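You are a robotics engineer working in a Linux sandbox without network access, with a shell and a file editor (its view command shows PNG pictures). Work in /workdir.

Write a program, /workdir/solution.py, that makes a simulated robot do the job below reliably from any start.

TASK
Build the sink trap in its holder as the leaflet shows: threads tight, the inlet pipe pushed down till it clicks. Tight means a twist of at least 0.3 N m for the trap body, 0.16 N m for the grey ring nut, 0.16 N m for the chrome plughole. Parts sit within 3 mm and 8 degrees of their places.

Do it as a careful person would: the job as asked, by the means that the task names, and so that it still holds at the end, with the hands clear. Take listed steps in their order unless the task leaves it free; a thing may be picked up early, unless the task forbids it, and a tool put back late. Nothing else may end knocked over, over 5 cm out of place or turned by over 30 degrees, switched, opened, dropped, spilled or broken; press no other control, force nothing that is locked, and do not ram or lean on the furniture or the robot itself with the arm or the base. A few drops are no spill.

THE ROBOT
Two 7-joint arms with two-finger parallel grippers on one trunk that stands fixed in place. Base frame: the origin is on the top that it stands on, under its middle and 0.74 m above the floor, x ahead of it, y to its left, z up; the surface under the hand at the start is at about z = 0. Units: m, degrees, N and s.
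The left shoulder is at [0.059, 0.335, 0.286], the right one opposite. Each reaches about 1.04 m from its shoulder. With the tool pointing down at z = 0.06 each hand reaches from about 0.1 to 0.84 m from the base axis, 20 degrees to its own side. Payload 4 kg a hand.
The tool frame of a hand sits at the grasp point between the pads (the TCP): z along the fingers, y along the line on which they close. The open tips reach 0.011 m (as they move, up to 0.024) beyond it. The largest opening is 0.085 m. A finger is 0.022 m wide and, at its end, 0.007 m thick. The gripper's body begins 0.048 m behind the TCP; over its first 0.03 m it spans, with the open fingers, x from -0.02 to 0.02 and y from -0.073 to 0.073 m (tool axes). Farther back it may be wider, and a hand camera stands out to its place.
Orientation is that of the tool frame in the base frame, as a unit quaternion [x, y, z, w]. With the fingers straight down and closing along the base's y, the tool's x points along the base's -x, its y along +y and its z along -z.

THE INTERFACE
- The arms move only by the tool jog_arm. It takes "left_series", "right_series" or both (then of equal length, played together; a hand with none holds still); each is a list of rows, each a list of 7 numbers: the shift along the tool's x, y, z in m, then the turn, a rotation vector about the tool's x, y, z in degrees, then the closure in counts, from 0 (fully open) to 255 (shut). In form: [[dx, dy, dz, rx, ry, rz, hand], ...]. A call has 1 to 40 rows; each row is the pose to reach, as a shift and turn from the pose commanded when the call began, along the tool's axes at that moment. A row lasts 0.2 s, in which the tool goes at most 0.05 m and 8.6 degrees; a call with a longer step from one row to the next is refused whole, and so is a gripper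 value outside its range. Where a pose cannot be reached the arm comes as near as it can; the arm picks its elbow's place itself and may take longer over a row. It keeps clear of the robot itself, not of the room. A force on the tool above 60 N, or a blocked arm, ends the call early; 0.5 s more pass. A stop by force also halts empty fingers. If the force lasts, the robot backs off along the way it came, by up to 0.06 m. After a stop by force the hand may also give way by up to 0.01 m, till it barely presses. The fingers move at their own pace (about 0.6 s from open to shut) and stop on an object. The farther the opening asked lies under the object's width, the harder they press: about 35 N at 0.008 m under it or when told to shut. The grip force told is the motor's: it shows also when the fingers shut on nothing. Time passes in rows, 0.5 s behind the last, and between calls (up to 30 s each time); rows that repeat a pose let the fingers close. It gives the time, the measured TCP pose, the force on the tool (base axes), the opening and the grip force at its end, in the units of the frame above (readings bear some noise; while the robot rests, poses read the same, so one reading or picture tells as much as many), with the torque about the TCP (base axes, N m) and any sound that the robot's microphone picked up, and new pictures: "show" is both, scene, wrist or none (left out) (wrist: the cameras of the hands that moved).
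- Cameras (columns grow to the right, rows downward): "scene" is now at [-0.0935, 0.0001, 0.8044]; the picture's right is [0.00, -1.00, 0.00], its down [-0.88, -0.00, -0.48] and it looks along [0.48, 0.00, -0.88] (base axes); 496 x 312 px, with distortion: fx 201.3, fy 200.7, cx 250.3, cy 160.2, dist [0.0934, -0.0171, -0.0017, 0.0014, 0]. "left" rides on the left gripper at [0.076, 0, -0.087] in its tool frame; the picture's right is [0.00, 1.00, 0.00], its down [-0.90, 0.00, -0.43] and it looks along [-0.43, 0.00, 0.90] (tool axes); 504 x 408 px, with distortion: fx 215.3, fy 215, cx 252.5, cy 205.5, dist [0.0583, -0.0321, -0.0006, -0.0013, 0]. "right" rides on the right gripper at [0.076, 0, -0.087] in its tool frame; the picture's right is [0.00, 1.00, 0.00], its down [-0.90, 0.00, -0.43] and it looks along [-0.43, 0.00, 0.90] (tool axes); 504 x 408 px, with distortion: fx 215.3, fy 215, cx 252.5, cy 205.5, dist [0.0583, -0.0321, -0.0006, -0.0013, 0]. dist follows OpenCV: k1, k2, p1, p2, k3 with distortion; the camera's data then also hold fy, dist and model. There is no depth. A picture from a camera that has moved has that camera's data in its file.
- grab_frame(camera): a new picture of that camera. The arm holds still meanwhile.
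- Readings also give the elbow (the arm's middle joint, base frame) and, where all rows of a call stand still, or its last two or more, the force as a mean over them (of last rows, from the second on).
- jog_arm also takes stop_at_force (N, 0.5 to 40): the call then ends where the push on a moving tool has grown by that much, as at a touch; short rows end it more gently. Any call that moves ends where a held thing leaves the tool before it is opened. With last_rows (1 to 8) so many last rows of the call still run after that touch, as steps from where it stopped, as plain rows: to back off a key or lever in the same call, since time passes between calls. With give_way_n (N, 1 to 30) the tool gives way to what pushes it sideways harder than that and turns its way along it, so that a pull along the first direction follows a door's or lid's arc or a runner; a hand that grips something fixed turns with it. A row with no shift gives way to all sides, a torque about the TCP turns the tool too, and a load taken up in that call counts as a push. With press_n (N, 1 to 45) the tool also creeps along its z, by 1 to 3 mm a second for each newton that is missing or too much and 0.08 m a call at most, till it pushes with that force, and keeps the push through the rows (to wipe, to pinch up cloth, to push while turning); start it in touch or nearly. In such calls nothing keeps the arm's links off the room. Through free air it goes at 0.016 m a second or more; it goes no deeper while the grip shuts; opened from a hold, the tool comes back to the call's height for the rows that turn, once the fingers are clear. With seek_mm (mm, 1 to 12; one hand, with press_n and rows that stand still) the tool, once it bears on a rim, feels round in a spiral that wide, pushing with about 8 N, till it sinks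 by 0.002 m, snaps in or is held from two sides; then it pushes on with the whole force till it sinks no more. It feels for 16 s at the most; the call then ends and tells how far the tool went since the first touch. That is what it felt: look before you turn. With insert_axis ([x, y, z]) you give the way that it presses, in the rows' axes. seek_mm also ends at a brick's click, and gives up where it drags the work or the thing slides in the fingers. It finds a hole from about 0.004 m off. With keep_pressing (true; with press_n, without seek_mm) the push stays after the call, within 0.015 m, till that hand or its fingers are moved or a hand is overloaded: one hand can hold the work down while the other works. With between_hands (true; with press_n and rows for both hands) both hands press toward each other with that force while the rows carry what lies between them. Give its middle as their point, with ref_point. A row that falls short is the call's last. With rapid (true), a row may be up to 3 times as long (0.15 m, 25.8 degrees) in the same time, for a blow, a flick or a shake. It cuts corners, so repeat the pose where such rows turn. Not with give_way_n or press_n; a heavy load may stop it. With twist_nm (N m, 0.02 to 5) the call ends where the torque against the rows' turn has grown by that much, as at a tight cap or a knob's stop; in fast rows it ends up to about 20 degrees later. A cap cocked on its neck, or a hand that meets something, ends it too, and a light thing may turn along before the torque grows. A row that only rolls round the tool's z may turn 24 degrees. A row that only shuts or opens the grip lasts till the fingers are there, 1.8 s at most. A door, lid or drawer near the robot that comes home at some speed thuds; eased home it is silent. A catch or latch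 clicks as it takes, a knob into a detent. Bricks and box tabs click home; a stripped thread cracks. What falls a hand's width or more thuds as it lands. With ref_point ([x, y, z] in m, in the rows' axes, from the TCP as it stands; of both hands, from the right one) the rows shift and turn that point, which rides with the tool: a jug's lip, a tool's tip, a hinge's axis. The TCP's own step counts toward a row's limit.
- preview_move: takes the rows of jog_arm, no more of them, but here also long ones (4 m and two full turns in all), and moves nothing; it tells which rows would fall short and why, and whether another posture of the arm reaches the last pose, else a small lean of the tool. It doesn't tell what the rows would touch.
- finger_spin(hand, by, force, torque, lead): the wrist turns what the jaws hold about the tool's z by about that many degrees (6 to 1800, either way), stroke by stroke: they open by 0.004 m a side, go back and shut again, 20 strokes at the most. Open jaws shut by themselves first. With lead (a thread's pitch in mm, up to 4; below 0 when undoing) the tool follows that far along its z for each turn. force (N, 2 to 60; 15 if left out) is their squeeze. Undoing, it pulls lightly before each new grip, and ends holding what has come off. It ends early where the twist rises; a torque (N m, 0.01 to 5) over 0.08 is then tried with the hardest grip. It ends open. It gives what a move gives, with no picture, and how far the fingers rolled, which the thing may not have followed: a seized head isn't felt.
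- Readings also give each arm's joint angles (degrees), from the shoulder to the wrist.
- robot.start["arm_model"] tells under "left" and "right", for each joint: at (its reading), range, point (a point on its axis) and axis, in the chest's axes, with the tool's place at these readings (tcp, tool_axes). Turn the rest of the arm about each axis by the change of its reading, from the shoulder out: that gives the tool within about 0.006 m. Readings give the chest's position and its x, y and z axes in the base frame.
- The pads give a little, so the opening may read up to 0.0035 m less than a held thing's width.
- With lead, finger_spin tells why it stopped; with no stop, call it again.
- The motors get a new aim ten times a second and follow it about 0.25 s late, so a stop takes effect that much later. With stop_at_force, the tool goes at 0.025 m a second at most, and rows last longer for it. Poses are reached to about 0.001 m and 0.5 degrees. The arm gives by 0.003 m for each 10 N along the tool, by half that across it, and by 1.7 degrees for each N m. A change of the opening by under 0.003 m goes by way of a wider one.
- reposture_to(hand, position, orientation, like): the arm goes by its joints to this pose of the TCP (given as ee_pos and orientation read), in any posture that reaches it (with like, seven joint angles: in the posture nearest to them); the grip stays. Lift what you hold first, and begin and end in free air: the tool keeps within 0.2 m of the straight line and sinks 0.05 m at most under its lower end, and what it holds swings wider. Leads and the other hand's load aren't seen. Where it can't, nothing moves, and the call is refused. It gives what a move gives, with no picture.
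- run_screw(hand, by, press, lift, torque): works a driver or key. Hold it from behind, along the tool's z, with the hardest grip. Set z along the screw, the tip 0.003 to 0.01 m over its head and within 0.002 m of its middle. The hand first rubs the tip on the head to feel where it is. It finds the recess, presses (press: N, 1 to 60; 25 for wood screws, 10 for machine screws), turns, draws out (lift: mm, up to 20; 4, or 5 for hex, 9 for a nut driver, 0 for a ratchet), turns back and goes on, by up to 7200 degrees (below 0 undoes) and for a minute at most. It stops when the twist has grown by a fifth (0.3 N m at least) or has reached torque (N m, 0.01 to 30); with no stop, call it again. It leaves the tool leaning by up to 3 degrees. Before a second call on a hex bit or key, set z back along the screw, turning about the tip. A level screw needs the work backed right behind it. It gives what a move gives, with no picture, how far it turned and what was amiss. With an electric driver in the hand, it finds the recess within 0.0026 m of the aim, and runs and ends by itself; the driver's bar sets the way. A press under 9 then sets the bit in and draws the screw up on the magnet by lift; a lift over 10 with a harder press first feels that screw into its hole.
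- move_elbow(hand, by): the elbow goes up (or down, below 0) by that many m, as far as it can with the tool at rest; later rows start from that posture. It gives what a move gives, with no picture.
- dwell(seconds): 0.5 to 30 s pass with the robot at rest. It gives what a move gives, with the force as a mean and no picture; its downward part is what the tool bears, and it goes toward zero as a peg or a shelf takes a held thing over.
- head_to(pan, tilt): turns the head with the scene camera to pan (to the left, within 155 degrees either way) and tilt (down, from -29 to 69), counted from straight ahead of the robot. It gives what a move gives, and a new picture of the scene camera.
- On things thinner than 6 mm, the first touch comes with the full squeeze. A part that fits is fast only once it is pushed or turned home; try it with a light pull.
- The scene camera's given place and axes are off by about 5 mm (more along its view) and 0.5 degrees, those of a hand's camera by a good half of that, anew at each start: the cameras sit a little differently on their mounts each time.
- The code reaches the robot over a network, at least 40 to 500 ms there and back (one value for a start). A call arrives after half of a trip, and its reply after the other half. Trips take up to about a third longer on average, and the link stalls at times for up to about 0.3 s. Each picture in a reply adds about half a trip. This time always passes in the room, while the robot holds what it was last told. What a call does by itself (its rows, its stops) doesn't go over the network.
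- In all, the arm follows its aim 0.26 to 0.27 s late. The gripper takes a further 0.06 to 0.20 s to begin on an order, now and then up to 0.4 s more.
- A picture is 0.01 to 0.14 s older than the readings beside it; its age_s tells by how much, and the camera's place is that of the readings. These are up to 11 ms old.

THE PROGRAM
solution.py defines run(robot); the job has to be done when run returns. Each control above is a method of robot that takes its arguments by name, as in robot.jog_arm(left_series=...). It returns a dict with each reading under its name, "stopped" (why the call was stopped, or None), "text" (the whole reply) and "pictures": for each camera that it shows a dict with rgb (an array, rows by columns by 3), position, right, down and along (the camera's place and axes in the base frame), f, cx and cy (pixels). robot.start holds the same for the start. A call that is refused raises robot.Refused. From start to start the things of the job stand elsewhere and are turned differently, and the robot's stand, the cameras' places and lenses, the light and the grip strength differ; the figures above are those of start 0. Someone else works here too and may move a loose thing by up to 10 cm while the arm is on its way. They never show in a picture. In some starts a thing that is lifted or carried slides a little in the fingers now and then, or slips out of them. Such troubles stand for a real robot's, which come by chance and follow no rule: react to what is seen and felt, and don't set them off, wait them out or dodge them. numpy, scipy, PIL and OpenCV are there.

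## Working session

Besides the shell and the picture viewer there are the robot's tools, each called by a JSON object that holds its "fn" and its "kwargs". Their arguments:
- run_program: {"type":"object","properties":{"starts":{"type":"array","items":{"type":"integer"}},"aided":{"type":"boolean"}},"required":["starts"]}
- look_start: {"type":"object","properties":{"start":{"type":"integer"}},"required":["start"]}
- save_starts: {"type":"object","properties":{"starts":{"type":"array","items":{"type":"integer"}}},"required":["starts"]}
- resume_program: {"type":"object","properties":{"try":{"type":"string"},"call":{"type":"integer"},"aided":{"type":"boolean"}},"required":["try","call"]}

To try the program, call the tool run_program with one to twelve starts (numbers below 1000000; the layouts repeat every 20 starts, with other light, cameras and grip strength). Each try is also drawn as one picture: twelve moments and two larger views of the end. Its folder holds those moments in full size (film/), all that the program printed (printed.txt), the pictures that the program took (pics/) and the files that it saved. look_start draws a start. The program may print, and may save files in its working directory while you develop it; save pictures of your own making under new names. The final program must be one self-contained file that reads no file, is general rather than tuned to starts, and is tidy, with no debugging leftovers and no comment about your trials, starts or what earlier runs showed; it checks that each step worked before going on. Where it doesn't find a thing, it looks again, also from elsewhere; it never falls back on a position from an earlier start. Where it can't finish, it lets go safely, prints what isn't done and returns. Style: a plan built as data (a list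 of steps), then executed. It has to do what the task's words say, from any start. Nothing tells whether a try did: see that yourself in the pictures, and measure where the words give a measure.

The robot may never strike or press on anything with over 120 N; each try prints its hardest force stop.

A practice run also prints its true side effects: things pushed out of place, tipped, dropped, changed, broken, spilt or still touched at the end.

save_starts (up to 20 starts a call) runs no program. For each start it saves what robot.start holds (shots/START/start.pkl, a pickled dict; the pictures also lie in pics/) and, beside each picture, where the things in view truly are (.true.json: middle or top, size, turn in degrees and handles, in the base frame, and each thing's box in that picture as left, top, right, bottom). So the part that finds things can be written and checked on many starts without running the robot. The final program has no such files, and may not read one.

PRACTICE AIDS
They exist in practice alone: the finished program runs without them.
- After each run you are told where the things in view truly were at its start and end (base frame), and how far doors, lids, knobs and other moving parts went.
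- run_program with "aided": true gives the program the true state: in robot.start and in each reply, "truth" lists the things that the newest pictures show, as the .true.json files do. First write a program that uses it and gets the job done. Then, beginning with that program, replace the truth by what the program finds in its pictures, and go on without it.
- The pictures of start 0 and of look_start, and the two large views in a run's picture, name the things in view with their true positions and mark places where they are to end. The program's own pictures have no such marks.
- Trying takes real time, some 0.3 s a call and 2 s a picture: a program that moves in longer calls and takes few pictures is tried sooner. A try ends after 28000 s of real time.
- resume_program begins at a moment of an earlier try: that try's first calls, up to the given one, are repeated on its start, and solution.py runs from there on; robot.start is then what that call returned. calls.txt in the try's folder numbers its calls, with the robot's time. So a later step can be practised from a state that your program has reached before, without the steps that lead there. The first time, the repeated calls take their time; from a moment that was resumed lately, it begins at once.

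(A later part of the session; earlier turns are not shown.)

```bash
cd /workdir && ls && wc -l solution.py src/*.py && cat build.sh && python -m pyflakes solution.py 2>&1 | head -30
```

```text
__pycache__
build.sh
dev
old
pics
runs
shots
solution.py
src
start0
tab.py
  1596 solution.py
    58 src/00_head.py
   132 src/05_shapes.py
   363 src/10_vision.py
   251 src/20_motion.py
    64 src/25_table.py
   741 src/30_job.py
  3205 total
#!/bin/bash
# build.sh [dev]
cd /workdir
if [ "$1" = dev ]; then cat src/*.py dev/wrap.py > solution.py; else cat src/*.py | grep -v 'print("   ' > solution.py; fi
python3 -m py_compile solution.py && wc -l solution.py
python3.13: No module named pyflakes
```

```bash
cd /workdir && sed -n 1,420p solution.py
```

```text
"""Builds the sink trap in its holder, from the bottom up.

The hand cameras find the holder and the parts by fitting models of their outlines. Each part is
looked at again before it is taken, while it is held and after it is set in; one that was moved or
has fallen is searched for and, if need be, stood up again. Threads are tightened by the measured
twist, and the inlet pipe's catch is heard. PLAN, at the end, lists the steps.
"""
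import contextlib
import itertools
import math
import re
from dataclasses import dataclass, replace

import cv2
import numpy as np
from scipy.spatial.transform import Rotation

UP = np.array([0.0, 0.0, 1.0])


class Trouble(Exception):
    """A step cannot be completed."""


class Dropped(Trouble):
    """The held part has left the fingers."""


class Astray(Trouble):
    """A part is not where it was thought to be."""

    def __init__(self, shape):
        super().__init__(f"the {shape.name} has gone astray")
        self.shape = shape


def wrap(angle, period=360.0):
    return (angle + period / 2) % period - period / 2


def heading(angle):
    return np.array([math.cos(math.radians(angle)), math.sin(math.radians(angle)), 0.0])


def bearing(vector):
    return math.degrees(math.atan2(vector[1], vector[0]))


def turn_matrix(rotation_vector):
    return cv2.Rodrigues(np.asarray(rotation_vector, float))[0]


def yaw_matrix(angle):
    return turn_matrix(UP * math.radians(angle))


def at_height(point, z):
    return np.array([point[0], point[1], z])


# ---------------------------------------------------------------- shapes


def circle(radius, z, corners=36):
    angles = np.arange(corners) * 2 * np.pi / corners
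    return np.c_[radius * np.cos(angles), radius * np.sin(angles), np.full(corners, z)]


def turned(*profile):
    """The convex piece through circles given as (radius, height)."""
    return np.vstack([circle(radius, z) for radius, z in profile])


def bore(*profile):
    """The opening that is seen through circles given as (radius, height)."""
    return tuple(circle(radius, z) for radius, z in profile)


def block(low, high):
    return np.array([[x, y, z] for x in (low[0], high[0]) for y in (low[1], high[1]) for z in (low[2], high[2])])


def spout(*profile):
    """A turned piece along x, at the height of the trap body's outlet."""
    return turned(*profile)[:, [2, 0, 1]] + [0, 0, 0.035]


@dataclass(frozen=True, eq=False, repr=False)
class Shape:
    """A thing as the cameras see it, standing on its foot at the origin."""
    name: str
    paint: str
    pieces: tuple  # convex pieces that make up its outline
    marks: tuple = ()  # round edges seen from above: its opening, screw heads
    under: tuple = ()  # those seen from below
    period: int = 0  # it looks the same after a turn by this angle; 0 for a round thing

    @property
    def points(self):
        return np.vstack(self.pieces)

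    @property
    def height(self):
        return self.points[:, 2].max()

    @property
    def pivot(self):
        return 0.7 * self.height

    @property
    def radius(self):
        """Of its round pieces."""
        return max(piece[:, 0].max() for piece in self.pieces if np.allclose(piece[:, :2].mean(axis=0), 0))


HOLDER = Shape("holder", "wood", (block((-0.0546, -0.0616, 0), (0.0546, 0.0616, 0.006)),),
               marks=tuple((circle(0.0033, 0.007) + [x, y, 0],) for x in (-0.045, 0.045) for y in (-0.052, 0.052)), period=180)
REST = Shape("ring's rest", "wood", (block((-0.038, -0.012, 0), (0.038, 0.012, 0.010)),), period=180)
BOTTOM = Shape("trap bottom", "white",
               (np.vstack([circle(0.0284, 0, 6), circle(0.0288, 0.016, 6)]),
                turned((0.028, 0.015), (0.029, 0.017), (0.0291, 0.038)),
                turned((0.0252, 0.038), (0.0252, 0.0505), (0.0233, 0.0524))),
               marks=(bore((0.0214, 0.052)),), period=60)
RING = Shape("black sealing ring", "black", (turned((0.0292, 0.0005), (0.0299, 0.002), (0.0292, 0.0037)),),
             marks=(bore((0.026, 0.001), (0.0258, 0.003)),), under=(bore((0.026, 0.001), (0.0258, 0.003)),))
BODY = Shape("trap body", "white",
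             (turned((0.0298, 0), (0.03, 0.013)), turned((0.0271, 0.013), (0.0271, 0.0645)),
              turned((0.0241, 0.064), (0.024, 0.07), (0.0236, 0.072)),
              spout((0.016, 0.02), (0.016, 0.048)), spout((0.0182, 0.0485), (0.018, 0.0583))),
             marks=(bore((0.0209, 0.0716)),), under=(bore((0.0255, 0)),), period=360)
SEAL = Shape("red seal", "red", (turned((0.0195, 0), (0.0201, 0.005), (0.0201, 0.0107)),),
             marks=(bore((0.0173, 0.0106), (0.0176, 0)),), under=(bore((0.0173, 0.0106), (0.0176, 0)),))
NUT = Shape("grey ring nut", "grey", (turned((0.0285, 0), (0.029, 0.016), (0.0275, 0.018)),),
            marks=(bore((0.0178, 0.0176), (0.0167, 0.016)),), under=(bore((0.0245, 0)),))
PIPE = Shape("inlet pipe", "white",
             (turned((0.0158, 0), (0.0165, 0.05)), turned((0.02, 0.05), (0.0244, 0.0533), (0.0246, 0.0722))),
             marks=(bore((0.0205, 0.071)),), under=(bore((0.0135, 0)),))
PLUGHOLE = Shape("chrome plughole", "chrome",
                 (turned((0.018, 0), (0.019, 0.02)), turned((0.029, 0.02), (0.0288, 0.025), (0.028, 0.0274))),
                 marks=(bore((0.017, 0.0263)),), under=(bore((0.017, 0)),))
STOPPER = Shape("blue stopper", "blue",
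                (turned((0.0145, 0), (0.016, 0.009)), turned((0.0203, 0.009), (0.021, 0.012)),
                 turned((0.007, 0.012), (0.0067, 0.027))))
PARTS = (BOTTOM, RING, BODY, SEAL, NUT, PIPE, PLUGHOLE, STOPPER)

# The ways in which a toppled part can rest on a table, as tilt and turn about its own axis.
TOPPLED = {BOTTOM: [(76, 30), (90, 30), (180, 0)], RING: [], BODY: [(93, 79), (93, -79), (180, 0)],
           SEAL: [(90, 0)], NUT: [(90, 0), (180, 0)], PIPE: [(81, 0), (180, 0)],
           PLUGHOLE: [(63, 0), (180, 0)], STOPPER: [(57, 0), (134, 0)]}


@dataclass
class Pose:
    """Where a thing's foot is, and how the thing is turned."""
    foot: np.ndarray
    axes: np.ndarray
    score: float = 0.0

    @property
    def yaw(self):
        return bearing(self.axes[:, 0])

    @property
    def tilt(self):
        return math.degrees(math.acos(np.clip(self.axes[2, 2], -1, 1)))

    def apply(self, points):
        return points @ self.axes.T + self.foot

    def carrying(self, other):
        """The pose of something whose pose is given in this one's frame."""
        return Pose(self.apply(other.foot), self.axes @ other.axes, other.score)

    def inverse(self):
        return Pose(-self.foot @ self.axes, self.axes.T)

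    def nudged(self, change, pivot):
        """Shifted, and turned about a point on its axis at the height of the pivot."""
        axes = turn_matrix(change[3:]) @ self.axes
        return Pose(self.foot + change[:3] + pivot * (self.axes - axes)[:, 2], axes)


def upright(foot, yaw=0.0):
    return Pose(np.array(foot, float), yaw_matrix(yaw))


def fallen(shape, place, tilt, spin):
    """The pose of a thing that is tilted over a place, which its lowest point is level with."""
    axes = turn_matrix([0, math.radians(tilt), 0]) @ yaw_matrix(spin)
    return Pose(at_height(place - axes[:, 2] * shape.pivot, place[2] - (shape.points @ axes[2]).min()), axes)


# ---------------------------------------------------------------- seeing

MOUNT_PLAY = np.array([0.003, 0.003, 0.005, 0.005, 0.005, 0.005])
ON_TABLE = np.array([0.01, 0.01, 0.0, 0.0, 0.0, 0.2])
LEANING = np.array([0.003, 0.003, 0.003, 0.1, 0.1, 0.1])
WORK_AREA = np.array([[-0.1, -0.56], [0.62, 0.5]])


def ramp(values, zero, one):
    return np.clip((values - zero) / (one - zero), 0, 1)


def sample(image, pixels):
    """The image's values at an array of pixel places."""
    flat = pixels.reshape(-1, 2).astype(np.float32)
    padded = np.vstack([flat, np.zeros((1024 - len(flat) % 1024, 2), np.float32)]).reshape(-1, 1024, 2)
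    values = cv2.remap(image, padded, None, cv2.INTER_LINEAR)
    return values.reshape(-1, *image.shape[2:])[:len(flat)].reshape(*pixels.shape[:-1], *image.shape[2:])


def hand_pieces(gap):
    """Convex pieces of the gripper in the tool frame."""
    half, tip = gap / 2, tip_length(gap)
    pieces = [block((-0.02, -0.04, -0.07), (0.022, 0.04, -0.05))]
    for side in (1, -1):
        pad = block((-0.012, half, tip - 0.04), (0.012, half + 0.009, tip + 0.001))
        knuckle = block((-0.016, half + 0.002, tip - 0.045), (0.016, half + 0.026, tip - 0.036))
        root = block((-0.02, 0.008, -0.072), (0.02, 0.075, -0.068))
        pieces += [pad * [1, side, 1], np.vstack([knuckle, root]) * [1, side, 1]]
    return pieces


class View:
    """One picture: where points appear in it, and what colour it shows there."""

    def __init__(self, picture, mount=None, hand=()):
        self.origin = np.array(picture["position"], float)
        self.axes = np.array([picture["right"], picture["down"], picture["along"]], float)
        self.focus = np.array([picture["f"], picture.get("fy", picture["f"])])
        self.centre = np.array([picture["cx"], picture["cy"]])
        self.lens = picture.get("dist", [0.0] * 5)
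        self.mount = np.zeros(6) if mount is None else mount
        rgb = cv2.GaussianBlur(picture["rgb"].astype(np.float32), (0, 0), 0.6)
        self.clear = np.zeros(rgb.shape[:2], np.float32)
        self.clear[2:-2, 2:-2] = 1
        self.hide(hand)
        self.read_colours(rgb)

    def hide(self, pieces):
        for piece in pieces:
            cv2.fillConvexPoly(self.clear, cv2.convexHull(self.project(piece).round().astype(np.int32)), 0)

    def read_colours(self, rgb):
        """Colours are judged against the green mat, which takes out light and colour cast."""
        red, green, blue = np.moveaxis(np.log(rgb + 6), 2, 0)
        tones = np.dstack([(red + green + blue) / 3, green - (red + blue) / 2, red - blue])
        seen = tones[::3, ::3][self.clear[::3, ::3] > 0]
        seen = seen[(np.abs(seen[:, 2]) < 0.35) & (seen[:, 0] > np.percentile(seen[:, 0], 15))]
        mat = np.median(seen[seen[:, 1] > np.percentile(seen[:, 1], 85) - 0.03], axis=0)
        light, greenness, warmth = np.moveaxis(tones - mat, 2, 0)
        foreign = ramp(greenness, -0.02, -0.065)
        neutral = foreign * ramp(np.abs(warmth), 0.4, 0.25) * ramp(greenness, -0.3, -0.2)
        self.paints = {
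            "mat": (1 - foreign) * ramp(np.abs(warmth), 0.3, 0.15),
            "white": neutral, "grey": neutral, "chrome": neutral,
            "red": ramp(greenness, -0.1, -0.27) * ramp(warmth, 0.1, 0.3),
            "blue": ramp(warmth, -0.25, -0.8),
            "black": ramp(light, -0.3, -0.8) * ramp(np.abs(warmth), 0.7, 0.4),
            "wood": ramp(warmth, 0.2, 0.45) * ramp(greenness, -0.25, -0.15),
        }
        self.light = light
        level = math.exp(mat[0])
        self.contrast = np.dstack([rgb.mean(axis=2), 2.5 * (rgb[..., 1] - (rgb[..., 0] + rgb[..., 2]) / 2),
                                   0.8 * (rgb[..., 0] - rgb[..., 2])]).astype(np.float32) / level

    def project(self, points, mount=None):
        mount = self.mount if mount is None else mount
        local = (points - self.origin) @ self.axes.T @ turn_matrix(mount[3:]) - mount[:3]
        x, y = np.moveaxis(np.clip(local[..., :2] / np.maximum(local[..., 2:], 1e-3), -1.6, 1.6), -1, 0)
        k1, k2, p1, p2 = self.lens[:4]
        square = x * x + y * y
        swell = 1 + np.minimum(square, 2.5) * (k1 + k2 * np.minimum(square, 2.5))
        bent = np.stack([x * swell + 2 * p1 * x * y + p2 * (square + 2 * x * x),
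                         y * swell + p1 * (square + 2 * y * y) + 2 * p2 * x * y], axis=-1)
        return bent * self.focus + self.centre

    def pixel_size(self, point):
        return max(0.02, (point - self.origin) @ self.axes[2]) / self.focus[0]


def depth_inside(pixels, corners):
    """How far pixels lie inside a convex polygon; negative outside."""
    edges = np.roll(corners, -1, axis=0) - corners
    edges = edges / np.maximum(np.linalg.norm(edges, axis=1), 1e-6)[:, None]
    offsets = pixels[:, None] - corners
    return (edges[:, 0] * offsets[..., 1] - edges[:, 1] * offsets[..., 0]).min(axis=1)


def border(pieces, pose, view, hole=False):
    """Points and outward normals along the border of what convex pieces cover in the picture,
    or of the hole that is seen through all of them."""
    flats = [view.project(pose.apply(piece)).astype(np.float32) for piece in pieces]
    orders = [cv2.convexHull(flat, returnPoints=False)[:, 0] for flat in flats]
    spacing = max(2.0, max(np.ptp(flat, axis=0).max() for flat in flats) / 40)
    points, normals = [], []
    for piece, flat, order in zip(pieces, flats, orders):
        loop = np.r_[order, order[0]]
        sides = np.diff(flat[loop], axis=0)
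        lengths = np.maximum(np.linalg.norm(sides, axis=1), 1e-6)
        ends = np.r_[0, np.cumsum(lengths)]
        along = np.arange(spacing / 2, ends[-1], spacing)
        side = np.searchsorted(ends[:-1], along) - 1
        share = ((along - ends[side]) / lengths[side])[:, None]
        here = piece[loop[side]] * (1 - share) + piece[loop[side + 1]] * share
        outward = sides[side][:, ::-1] * [1, -1] / lengths[side, None]
        pixels = view.project(pose.apply(here)) + (0 if hole else outward)
        shown = np.ones(len(here), bool)
        for other, other_order in zip(flats, orders):
            if other is not flat:
                shown &= (depth_inside(pixels, other[other_order]) > 0) == hole
        points.append(here[shown])
        normals.append(-outward[shown] if hole else outward[shown])
    return np.vstack(points), np.vstack(normals)


def outline(shape, pose, view):
    """Points on a thing's visible edges in its own frame, their outward normals in the picture,
    and which of them belong to marks."""
    eye = pose.inverse().apply(view.origin)[2]
    marks = shape.marks if eye > shape.height + 0.01 else shape.under if eye < -0.01 else ()
    borders = [border(shape.pieces, pose, view)] + [border(mark, pose, view, hole=True) for mark in marks]
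    points, normals = (np.vstack(column) for column in zip(*borders))
    return points, normals, np.arange(len(points)) >= len(borders[0][0])


def find_edges(view, pixels, normals, spread, paint=None):
    """How far along each normal the likeliest edge lies, and how distinct it is (0 to 1).

    With paint, only edges where that paint ends count.
    """
    steps = np.arange(-math.ceil(2.5 * spread) - 1.5, math.ceil(2.5 * spread) + 1.6, 0.5)
    places = pixels[:, None] + normals[:, None] * steps[:, None]
    if paint:
        profile = sample(view.paints[paint], places)
        slope = 0.3 * np.maximum(profile[:, :-2] - profile[:, 2:], 0) + 1e-6
    else:
        profile = sample(view.contrast, places)
        slope = np.linalg.norm(profile[:, 2:] - profile[:, :-2], axis=2)
    slope = slope * (sample(view.clear, places)[:, 1:-1] > 0.99)
    steps = steps[1:-1]
    before, middle, after = slope[:, :-2], slope[:, 1:-1], slope[:, 2:]
    peaks = (middle >= before) & (middle > after) & (before > 0) & (after > 0)
    merit = peaks * np.sqrt(np.minimum(middle, 0.15)) * np.exp(-0.5 * (steps[1:-1] / spread) ** 2)
    best = np.arange(len(pixels)), merit.argmax(axis=1)
    bend = np.minimum(before[best] - 2 * middle[best] + after[best], -1e-9)
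    offsets = steps[1:-1][best[1]] + 0.25 * np.clip((before[best] - after[best]) / bend, -1, 1)
    return offsets, peaks[best] * ramp(middle[best], 0.015, 0.06)


def shows_yaw(shape, pose):
    return shape.period > 0 or 15 < pose.tilt < 165


def refine(shape, pose, views, freedom, spreads=(3, 2, 1.5, 1, 1), mount=None):
    """Moves a pose until the thing's edges lie on the edges in the views.

    freedom: how far each of the three shifts and three turns may plausibly go (0 holds it).
    With mount, the views' common camera mount is adjusted too, in place.
    The score is the share of the outline that has an edge under it.
    """
    scale = np.r_[freedom[:5], freedom[5] * shows_yaw(shape, pose), MOUNT_PLAY * (mount is not None)]
    moved = np.zeros(12)
    for spread in spreads:
        rows, misses, weights, seen = [], [], [], 0
        for view in views:
            points, normals, _ = outline(shape, pose, view)
            pixels = view.project(pose.apply(points))
            seen += sample(view.clear, pixels).sum()
            offsets, strength = find_edges(view, pixels, normals, spread, shape.paint if spread > 2 else None)
            slopes = np.zeros((len(points), 12))
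            for index in np.flatnonzero(scale):
                change = np.eye(12)[index] * scale[index] * 0.01
                shifted = view.project(pose.nudged(change[:6], shape.pivot).apply(points), view.mount + change[6:])
                slopes[:, index] = np.sum((shifted - pixels) * normals, axis=1) * 100
            rows.append(slopes)
            misses.append(offsets)
            weights.append(strength)
        rows, misses, weights = np.vstack(rows), np.concatenate(misses), np.concatenate(weights)
        step = np.zeros(12)
        for tolerance in (spread, 0.7 * spread, 0.5 * spread, 0.5 * spread):
            trust = weights / (1 + ((misses - rows @ step) / tolerance) ** 2) ** 2
            step = np.linalg.solve(rows.T @ (rows * trust[:, None]) + np.eye(12), rows.T @ (trust * misses) - moved)
        moved += step
        pose = pose.nudged((step * scale)[:6], shape.pivot)
        if mount is not None:
            mount += (step * scale)[6:]
    pose.score = float(np.sum(weights * (np.abs(misses - rows @ step) < 1.0)) / max(seen, 20))
    return pose


def floor_grid(area, cell):
    return np.dstack(np.meshgrid(*(np.arange(low, high, cell) for low, high in area.T), [0.0], indexing="ij"))


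def likely_places(shape, views, area, level, count):
    """Places where the views show a patch of a thing's paint as wide as the thing's top."""
    points = np.vstack([piece for piece in shape.pieces if np.allclose(piece[:, :2].mean(axis=0), 0)])
    points = points[points[:, 2] > 0.35 * shape.height]
    radii = np.linalg.norm(points[:, :2], axis=1)
    radius, height = min(radii.max(), 0.055), points[radii > radii.max() - 1e-4, 2].max()
    cell, margin = (0.008, 0.028) if shape is HOLDER else (0.0035, 0.008)
    reach = math.ceil((radius + margin) / cell) * cell
    distance = np.linalg.norm(floor_grid(np.array([[-reach] * 2, [reach + 1e-6] * 2]), cell), axis=2)
    inside = (distance < radius) & (distance > radius - (0.004 if shape is RING else margin))
    outside = (distance > radius + 0.002) & (distance < radius + margin)
    kernels = [(ring / ring.sum()).astype(np.float32) for ring in (inside, outside)]
    grid = floor_grid(area + [[-reach], [reach]], cell) + UP * (level + height)
    total, weight = np.zeros(grid.shape[:2]), np.full(grid.shape[:2], 0.05)
    for view in views:
        pixels = view.project(grid)
        clear = sample(view.clear, pixels)
        both = np.dstack([clear, sample(view.paints[shape.paint], pixels) * clear])
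        inner, outer = (cv2.filter2D(both, -1, kernel) for kernel in kernels)
        usable = np.minimum(inner[..., 0], outer[..., 0]) > 0.5
        total += usable * (inner[..., 1] / (inner[..., 0] + 1e-3) - outer[..., 1] / (outer[..., 0] + 1e-3))
        weight += usable
    merit = (total / weight).astype(np.float32)
    merit[np.any((grid[..., :2] < area[0]) | (grid[..., :2] > area[1]), axis=2)] = 0
```

```bash
cd /workdir && sed -n 420,860p solution.py
```

```text
    merit[np.any((grid[..., :2] < area[0]) | (grid[..., :2] > area[1]), axis=2)] = 0
    peaks = np.argwhere((merit == cv2.dilate(merit, np.ones((11, 11)))) & (merit > 0.12))
    return [at_height(grid[i, j], level) for i, j in sorted(peaks, key=lambda peak: -merit[tuple(peak)])[:count]]


def paint_match(shape, pose, views, shifts=np.zeros((1, 3)), alone=True):
    """For each shift of the pose, how well the thing's paint fills its outline and, if it stands alone, ends there."""
    total, weight = np.zeros(len(shifts)), np.full(len(shifts), 0.1)
    for view in views:
        points, normals, marks = outline(shape, pose, view)
        pixels = view.project(pose.apply(points[~marks]))
        moves = view.project(pose.foot + shifts) - view.project(pose.foot)
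        depth = normals[~marks] * max(1.0, 0.002 / view.pixel_size(pose.foot))
        inner, outer = pixels - depth + moves[:, None], pixels + depth + moves[:, None]
        clear = sample(view.clear, inner) * sample(view.clear, outer)
        paint = view.paints[shape.paint]
        total += np.mean(clear * (sample(paint, inner) - alone * sample(paint, outer)), axis=1)
        weight += clear.mean(axis=1)
    mirrors_mat = shape.paint == "chrome" and 45 < pose.tilt < 135
    return total / weight / (0.4 if mirrors_mat else 1.0)


def likeliest(poses):
    return max(poses, key=lambda pose: pose.score)


def rated(shape, pose, views):
    """A refined pose, scored by both its edges and its paint."""
    edges = 1.0 if shape is HOLDER else pose.score
    return Pose(pose.foot, pose.axes, edges * math.sqrt(np.clip(paint_match(shape, pose, views)[0], 0, 1)))


def fit_resting(shape, pose, views, reach, turn):
    """The best pose of a thing within reach and turn of a pose on the table."""
    views = [view for view in views if sample(view.clear, view.project(pose.apply(circle(0.02, shape.pivot, 8)))).sum() > 2]
    if not views:
        return Pose(pose.foot, pose.axes)
    step = min(15.0 if turn > 90 else 7.5, turn / 4)
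    for turns, span in ((np.arange(-turn, turn, step or 1), reach), (np.linspace(-step, step, 9) * 0.7, reach / 4)):
        shifts = floor_grid(np.array([[-span] * 2, [span + 1e-6] * 2]), span / 4).reshape(-1, 3)
        trials = [pose.nudged(np.r_[np.zeros(5), angle], shape.pivot) for angle in (np.radians(turns) if turn else [0.0])]
        merits = np.array([paint_match(shape, trial, views, shifts) for trial in trials])
        best, shift = np.unravel_index(merits.argmax(), merits.shape)
        pose = Pose(trials[best].foot + shifts[shift], trials[best].axes)
        if merits.max() < 0.2:
            return pose
    return rated(shape, refine(shape, pose, views, ON_TABLE, (2.5, 1.5, 1, 1)), views)


def edge_match(shape, pose, views, changes, width):
    """For each change of the pose, how much contrast lies across the thing's outline (up to 1)."""
    pivot = pose.apply(UP * shape.pivot)
    turns = Rotation.from_rotvec(changes[:, 3:]).as_matrix()
    total, weight = np.zeros(len(changes)), np.full(len(changes), 1.0)
    for view in views:
        points, normals, _ = outline(shape, pose, view)
        pixels = view.project((pose.apply(points) - pivot) @ turns.transpose(0, 2, 1) + pivot + changes[:, None, :3])
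        inner, outer = pixels - width * normals, pixels + width * normals
        clear = sample(view.clear, inner) * sample(view.clear, outer)
        contrast = np.linalg.norm(sample(view.contrast, inner) - sample(view.contrast, outer), axis=2)
        total += np.sum(clear * np.sqrt(ramp(contrast, 0.02, 0.3)), axis=1)
        weight += clear.sum(axis=1)
    return total / weight


def fit_freely(shape, pose, views, freedom):
    """The best pose of a thing that is probably at this pose, but may be off by a few times the freedom."""
    near = refine(shape, pose, views, freedom, (2, 2, 1.5, 1, 1))
    dice = np.random.default_rng(0)
    freedom = freedom * [1, 1, 1, 1, 1, shows_yaw(shape, pose)]
    changes = np.zeros((1, 6))
    for spread, width, keep in ((2.5, 3.0, 40), (0.7, 2.0, 20), (0.3, 1.2, 20)):
        changes = np.repeat(changes, 2000 // len(changes), axis=0) + dice.normal(size=(2000, 6)) * freedom * spread
        changes = changes[edge_match(shape, pose, views, changes, width).argsort()[::-1][:keep]]
    far = refine(shape, pose.nudged(changes[0], shape.pivot), views, freedom, (2, 2, 1.5, 1, 1))
    return far if far.score > near.score + 0.05 else near


def fit_fallen(shape, place, views, ways):
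    """For each way of lying, the best pose of a part near a place."""
    return [fit_resting(shape, fallen(shape, place, tilt, spin), views, 0.02, 180 if tilt % 180 else shape.period / 2)
            for tilt, spin in ways]


def find_fallen(shape, views, area, obstacles):
    """Places between the obstacles where a part may have come to rest in any way, the likeliest first."""
    places = [place for place in likely_places(shape, views, area, 0.0, 20)
              if clearance(place[None] + UP * 0.03, obstacles) > 0]
    poses = [likeliest(fit_fallen(shape, place, views, [(0, 0), (15, 0)] + TOPPLED[shape])) for place in places[:6]]
    poses.sort(key=lambda pose: -pose.score)
    return [at_height(pose.apply(UP * shape.pivot), 0) for pose in poses if pose.score > 0.15]


def far_wall_excess(pose, view):
    """How much thicker than expected the upright seal's far wall looks beside its near wall."""
    points, normals, marks = outline(SEAL, pose, view)
    offsets = find_edges(view, view.project(pose.apply(points)), normals, 1.5)[0] * view.pixel_size(pose.foot)
    away = (pose.apply(points) - pose.foot) @ heading(bearing(pose.foot - view.origin)) / SEAL.radius
    edges = [(side, offsets[(marks == inner) & (side * away > 0.55)]) for side in (1, -1) for inner in (False, True)]
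    return sum(side * np.median(edge) for side, edge in edges if len(edge))


def fit_anyhow(shape, place, views):
    """The best pose of a part near a place; it may stand, lie or, less likely, lean on something."""
    ways = [(0, 0)] + TOPPLED[shape]
    resting = fit_fallen(shape, place, views, ways)
    propped = [(abs(tilt - 20), spin) for tilt, spin in ways] + [(20, spin) for spin in range(90, shape.period, 90)]
    leaning = []
    for pose in resting + fit_fallen(shape, place, views, propped):
        for _ in range(2):
            if pose.score > 0.1:
                pose = rated(shape, fit_freely(shape, pose, views, LEANING), views)
                if pose.apply(shape.points)[:, 2].min() > -0.003:
                    leaning.append(replace(pose, score=pose.score - 0.05))
    best = likeliest(resting + leaning)
    if shape is SEAL and best.score and best.tilt < 25 and np.mean([far_wall_excess(best, view) for view in views]) < -0.0005:
        return replace(best.nudged(np.r_[np.zeros(3), math.pi * best.axes[:, 0]], shape.height / 2), score=best.score)
    return best


def find_things(shapes, views, area=WORK_AREA, taken=(), count=8):
    """Shares out the free places that show something among the things sought, the best matches first."""
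    matches = [(shape, fit_resting(shape, upright(place), views, 0.008, shape.period / 2))
               for shape in shapes for level in ((0.010, 0.0) if shape is RING else (0.0,))
               for place in likely_places(shape, views, area, level, count)]
    found, taken = {}, list(taken)
    for shape, pose in sorted(matches, key=lambda match: -match[1].score):
        free = all(np.linalg.norm((pose.foot - place)[:2]) > 0.035 for place in taken)
        if pose.score > 0.35 and shape not in found and free:
            found[shape] = pose
            taken.append(pose.foot)
    return found


# ---------------------------------------------------------------- arms

FULL_GAP = 0.085
UPPER_ARM, FOREARM, WRIST_LENGTH = 0.421, 0.314, 0.309
CAMERA = np.array([0.076, 0.0, -0.087])  # in the tool frame
TRAVEL_HEIGHT = 0.3
ROLL_STEP = 12.5  # degrees a row; faster rolls make the elbow swing out


@dataclass
class Stance:
    """A pose of the tool: fingers down and turned by yaw; pitch leans their tips away from the camera."""
    position: np.ndarray
    yaw: float
    pitch: float = 0.0

    @property
    def axes(self):
        return yaw_matrix(self.yaw) @ turn_matrix([0, -math.radians(self.pitch), 0]) @ np.diag([-1.0, 1.0, -1.0])

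    @property
    def wrist(self):
        return self.position - WRIST_LENGTH * self.axes[:, 2]

    @property
    def bent_back(self):
        """Whether it needs the wrist bent backward, which only a change of posture brings about."""
        return self.pitch < -30

    def apply(self, points):
        return points @ self.axes.T + self.position

    def at(self, height):
        return Stance(at_height(self.position, height), self.yaw, self.pitch)

    def shifted(self, shift):
        return Stance(self.position + shift, self.yaw, self.pitch)


def tip_length(gap):
    """How far the finger tips reach beyond the TCP at this opening."""
    return 0.0572 * math.sqrt(1 - ((gap / 2 - 0.0056) / 0.0572) ** 2) - 0.0327


class Link:
    """The connection to the robot, with its newest readings."""

    def __init__(self, robot):
        self.robot = robot
        self.reading = dict(robot.start)
        self.latched = False  # whether a catch was last heard to take

    def call(self, control, **arguments):
        reply = getattr(self.robot, control)(**arguments)
        self.reading.update(reply)
        for sound in re.findall("snap|click|pop", str(reply.get("heard"))):
            self.latched = sound != "pop"
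        return reply


class Arm:
    def __init__(self, link, name):
        self.link, self.name = link, name
        self.side = 1 if name == "left" else -1
        self.shoulder = np.array([0.059, 0.335 * self.side, 0.286])
        self.aim, self.aim_axes = self.position, self.axes
        self.opening = FULL_GAP
        self.mount = np.zeros(6)

    def read(self, what):
        return np.array(self.link.reading[f"{self.name}_{what}"], float)

    @property
    def position(self):
        return self.read("ee_pos")

    @property
    def axes(self):
        return Rotation.from_quat(self.read("orientation")).as_matrix()

    @property
    def tool(self):
        return Pose(self.position, self.axes)

    @property
    def stance(self):
        """The commanded pose."""
        yaw = bearing(self.aim_axes[:, 1]) - 90
        return Stance(self.aim, yaw, math.degrees(math.atan2(self.aim_axes[:, 2] @ heading(yaw), -self.aim_axes[2, 2])))

    @property
    def gap(self):
        return float(self.read("finger_gap"))

    def stretch(self, stance):
        """How near the wrist comes to the shoulder on its way down to this stance."""
        ahead, aside, above = stance.wrist - self.shoulder
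        return math.hypot(ahead, aside, max(above, 0.0))

    def roll(self, stance):
        """The last joint's angle in this stance with the elbow up; positive is anticlockwise."""
        return wrap(stance.yaw + 180 - bearing(stance.wrist - self.shoulder))

    def posture(self, stance):
        """The joint angles for a stance with the elbow up."""
        reach = stance.wrist - self.shoulder
        span = min(np.linalg.norm(reach), UPPER_ARM + FOREARM - 0.001)
        bend = math.acos((span ** 2 - UPPER_ARM ** 2 - FOREARM ** 2) / (2 * UPPER_ARM * FOREARM))
        lean = math.acos(reach[2] / span) - math.atan2(FOREARM * math.sin(bend), UPPER_ARM + FOREARM * math.cos(bend))
        forearm = yaw_matrix(bearing(reach)) @ turn_matrix([0, lean + bend, 0])
        wrist = Rotation.from_matrix(forearm.T @ stance.axes @ yaw_matrix(180)).as_euler("ZYZ", degrees=True)
        if stance.bent_back:
            wrist = wrap(wrist * [1, -1, 1] + [180, 0, 180])
        return np.r_[-self.side * bearing(reach), np.degrees([lean, 0, bend]), wrist * [self.side, 1, self.side]]

    def upright_at(self, position, roll):
        return Stance(position, wrap(roll - 180 + bearing(position - self.shoulder)))

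    def series(self, rows):
        closure = float(np.clip(255 * (1 - self.opening / FULL_GAP), 0, 255))
        return {f"{self.name}_series": [[float(value) for value in row] + [closure] for row in rows]}

    def jog(self, rows, **options):
        """Plays rows of shift and turn, and keeps track of the commanded pose that they count from."""
        stopped = self.link.call("jog_arm", **self.series(rows), **options)["stopped"]
        last = np.array(rows[-1], float)
        self.aim = self.aim + self.aim_axes @ last[:3]
        self.aim_axes = self.aim_axes @ turn_matrix(np.radians(last[3:]))
        shift = self.position - self.aim
        turn = Rotation.from_matrix(self.axes @ self.aim_axes.T).as_rotvec()
        lost = stopped or np.linalg.norm(turn) > 0.025
        sure = not (lost or "press_n" in options or np.linalg.norm(shift) > 0.002)
        if "press_n" in options and not (stopped or "seek_mm" in options):
            shift = shift * UP  # sideways the tool has only given way
        self.aim = self.aim + shift * (min(1.0, 0.3 + 7 * np.linalg.norm(last[:3])) if sure else 1.0)
        self.aim_axes = turn_matrix(turn * (1.0 if lost else 0.25)) @ self.aim_axes
        return stopped

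    def way(self, start, end, step=0.035):
        """Stances from one to the other, curving round the shoulder and turning as the last joint allows."""
        reaches = [(stance.position - self.shoulder) * [1, 1, 0] for stance in (start, end)]
        swings, spans = [bearing(reach) for reach in reaches], np.linalg.norm(reaches, axis=1)
        allowed = self.roll(end) - self.roll(start) + swings[1] - swings[0]
        ends = np.array([[swings[0], spans[0], start.position[2], start.yaw, start.pitch],
                         [swings[1], spans[1], end.position[2],
                          start.yaw + allowed + wrap(end.yaw - start.yaw - allowed), end.pitch]])
        change = ends[1] - ends[0]
        length = np.linalg.norm(change[:3] * [math.radians(spans.max()), 1, 1])
        count = max(1, math.ceil(max(length / step, math.hypot(*change[3:]) / 7.5)))
        return [Stance(at_height(self.shoulder + span * heading(swing), z), yaw, pitch)
                for swing, span, z, yaw, pitch in np.linspace(*ends, count + 1)[1:]]

    def rows_for(self, stances):
        return [np.r_[self.aim_axes.T @ (stance.position - self.aim),
                      Rotation.from_matrix(self.aim_axes.T @ stance.axes).as_rotvec(degrees=True)]
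                for stance in stances]

    def follow(self, stances, **options):
        """Passes through the stances; gives the reason if it was stopped on the way."""
        first = self.rows_for(stances[:1])[0]
        excess = max(np.linalg.norm(first[:3]) / 0.045, np.linalg.norm(first[3:]) / 8.3)
        if excess > 1:
            self.jog(np.linspace(0, first, math.ceil(excess) + 1)[1:], **options)
        for first in range(0, len(stances), 40):
            stopped = self.jog(self.rows_for(stances[first:first + 40]), **options)
            if stopped and "left the tool" in stopped:
                raise Dropped("a part has left the fingers")
            if stopped:
                return stopped
        return None

    def move(self, stance, step=0.035, **options):
        return self.follow(self.way(self.stance, stance, step) + ([] if options else [stance]), **options)

    def swing(self, stance, lift=0.0):
        """Sets the fingers, rolls round a little higher up, and comes down to a stance close by."""
        angle = self.roll(self.stance) - self.roll(stance)
        rolls = [[0, 0, -lift, 0, 0, part] for part in np.linspace(0, angle, math.ceil(abs(angle) / ROLL_STEP) + 1)]
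        descent = self.way(Stance(self.aim + UP * lift, stance.yaw), stance, 0.012)
        return self.jog([np.zeros(6)] + rolls + self.rows_for(descent + [stance]))

    def settle(self, stance):
        """Moves to a stance and makes up for what is missing."""
        for _ in range(3):
            self.move(stance)
            if np.linalg.norm((self.aim - stance.position)[:2]) < 0.0003:
                return

    def rise(self, height):
        if self.aim[2] < height - 0.004:
            self.move(self.stance.at(height))

    def travel(self, stance):
        """Goes over everything on the table to above a stance."""
        self.rise(TRAVEL_HEIGHT)
        if self.stance.bent_back != stance.bent_back:
            # The wrist changes over in the arm's own plane, above the middle of the table.
            bent = Stance(np.array([0.444, -0.123 * self.side, TRAVEL_HEIGHT]), 130 * self.side, -75)
            straight = Stance(at_height(bent.wrist, TRAVEL_HEIGHT + 0.08), bent.yaw)
            self.go(straight if stance.bent_back else bent)
            self.reposture(bent if stance.bent_back else straight)
        self.go(stance.at(max(TRAVEL_HEIGHT, stance.position[2])))

    def go(self, stance):
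        if self.move(stance):
            raise Trouble(f"the {self.name} arm was stopped on its way")

    def reposture(self, stance):
        """Goes to a stance by the joints; where no way is found, it raises the elbow and tries again."""
        for _ in range(4):
            try:
                stopped = self.link.call("reposture_to", hand=self.name, position=stance.position.tolist(),
                                         orientation=Rotation.from_matrix(stance.axes).as_quat().tolist(),
                                         like=self.posture(stance).tolist())["stopped"]
                if not (stopped and "left the tool" in stopped):
                    break
            except self.link.robot.Refused:
                self.link.call("move_elbow", hand=self.name, by=0.1)
        self.aim, self.aim_axes = self.position, self.axes
        if np.linalg.norm(self.position - stance.position) > 0.02:
            raise Trouble(f"the {self.name} arm cannot change its posture")

    def can_reach(self, stance):
        rows = self.rows_for(self.way(self.stance, stance)[::2] + [stance])
        return "every row is in reach" in self.link.robot.preview_move(**self.series(rows))["text"]

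    def park(self):
        """Goes aside, into the posture with the elbow up."""
        rest = Stance(np.array([0.25, 0.62 * self.side, 0.36]), 150 * self.side)
        if np.linalg.norm(self.position - rest.position) < 0.01:
            return
        if self.stance.bent_back or abs(self.read("joint angles")[6] + self.side * self.roll(self.stance)) < 60:
            self.travel(rest)
        self.rise(rest.position[2])
        self.reposture(rest)

    def set_fingers(self, opening, rows=2):
        self.opening = min(opening, FULL_GAP)
        self.jog(np.zeros((rows, 6)))

    def look(self):
        picture = self.link.call("grab_frame", camera=self.name)["pictures"][self.name]
        return View(picture, self.mount, [self.tool.apply(piece) for piece in hand_pieces(self.gap)])

    def look_at_fingers(self):
        """A view in the tool's own frame."""
        view = self.look()
        view.origin, view.axes = self.tool.inverse().apply(view.origin), view.axes @ self.axes
        return view


# ---------------------------------------------------------------- room on the table

MAP_CELL = 0.008


def posts(shape, pose):
    """Upright cylinders (x, y, radius, top) that take up the room of a thing."""
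    if shape is HOLDER:
        pieces = [circle(0.024, 0.006) + [x, y, 0] for x in (-0.037, 0, 0.037) for y in (-0.044, 0, 0.044)] + [circle(0.047, 0.02)]
    elif shape is REST:
        pieces = [circle(0.013, 0.011) + [x, 0, 0] for x in np.linspace(-0.028, 0.028, 5)]
    else:
        pieces = shape.pieces
    return np.array([[*piece[:, :2].mean(axis=0), np.linalg.norm((piece - piece.mean(axis=0))[:, :2], axis=1).max(), piece[:, 2].max()]
                     for piece in map(pose.apply, pieces)])


def map_clutter(views, known):
    """Posts wherever no view shows bare mat and no known thing stands; taller the farther from bare mat."""
    grid = floor_grid(WORK_AREA + [[-0.08], [0.08]], MAP_CELL)
    bare = np.zeros(grid.shape[:2], bool)
    for view in views:
        pixels = view.project(grid)
        bare |= sample(view.paints["mat"], pixels) * sample(view.clear, pixels) > 0.7
    for x, y, radius, top in known:
        bare |= np.hypot(grid[..., 0] - x, grid[..., 1] - y) < radius + 0.008 + 0.3 * top
    depth = cv2.distanceTransform((~bare).astype(np.uint8), cv2.DIST_L2, 3)[~bare] * MAP_CELL
    return np.c_[grid[~bare][:, :2], np.full(len(depth), MAP_CELL / 2), np.minimum(2 * depth + 0.004, 0.27)]


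def beside(obstacles, place):
    """The obstacles without those that stand right under a place."""
    return obstacles[np.linalg.norm(obstacles[:, :2] - place[:2], axis=1) > 0.01]


def gaps(points, obstacles, reach=0.03):
    """How far each point is beside, and how far above, each obstacle within reach."""
    low, high = points[:, :2].min(axis=0), points[:, :2].max(axis=0)
    obstacles = obstacles[np.maximum(low - obstacles[:, :2], obstacles[:, :2] - high).max(axis=1) < obstacles[:, 2] + reach]
    return np.linalg.norm(points[:, None, :2] - obstacles[:, :2], axis=2) - obstacles[:, 2], points[:, 2:] - obstacles[:, 3]


def clearance(points, obstacles):
    return np.maximum(*gaps(points, obstacles)).min(initial=1.0)


def lift_needed(points, obstacles, margin):
    """How far points must rise to clear the table and the obstacles by a margin."""
    apart, above = gaps(points, obstacles)
    return max(margin - points[:, 2].min(), (margin - above[apart < margin]).max(initial=0.0))


def hand_points(gap):
    """Points on the fingers, the gripper's body, the camera and the back of the wrist, in the tool frame."""
    half, tip = gap / 2, tip_length(gap)
    profile = [(0.011, half, tip), (0.011, half + 0.008, tip), (0.011, half + 0.012, tip - 0.02),
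```

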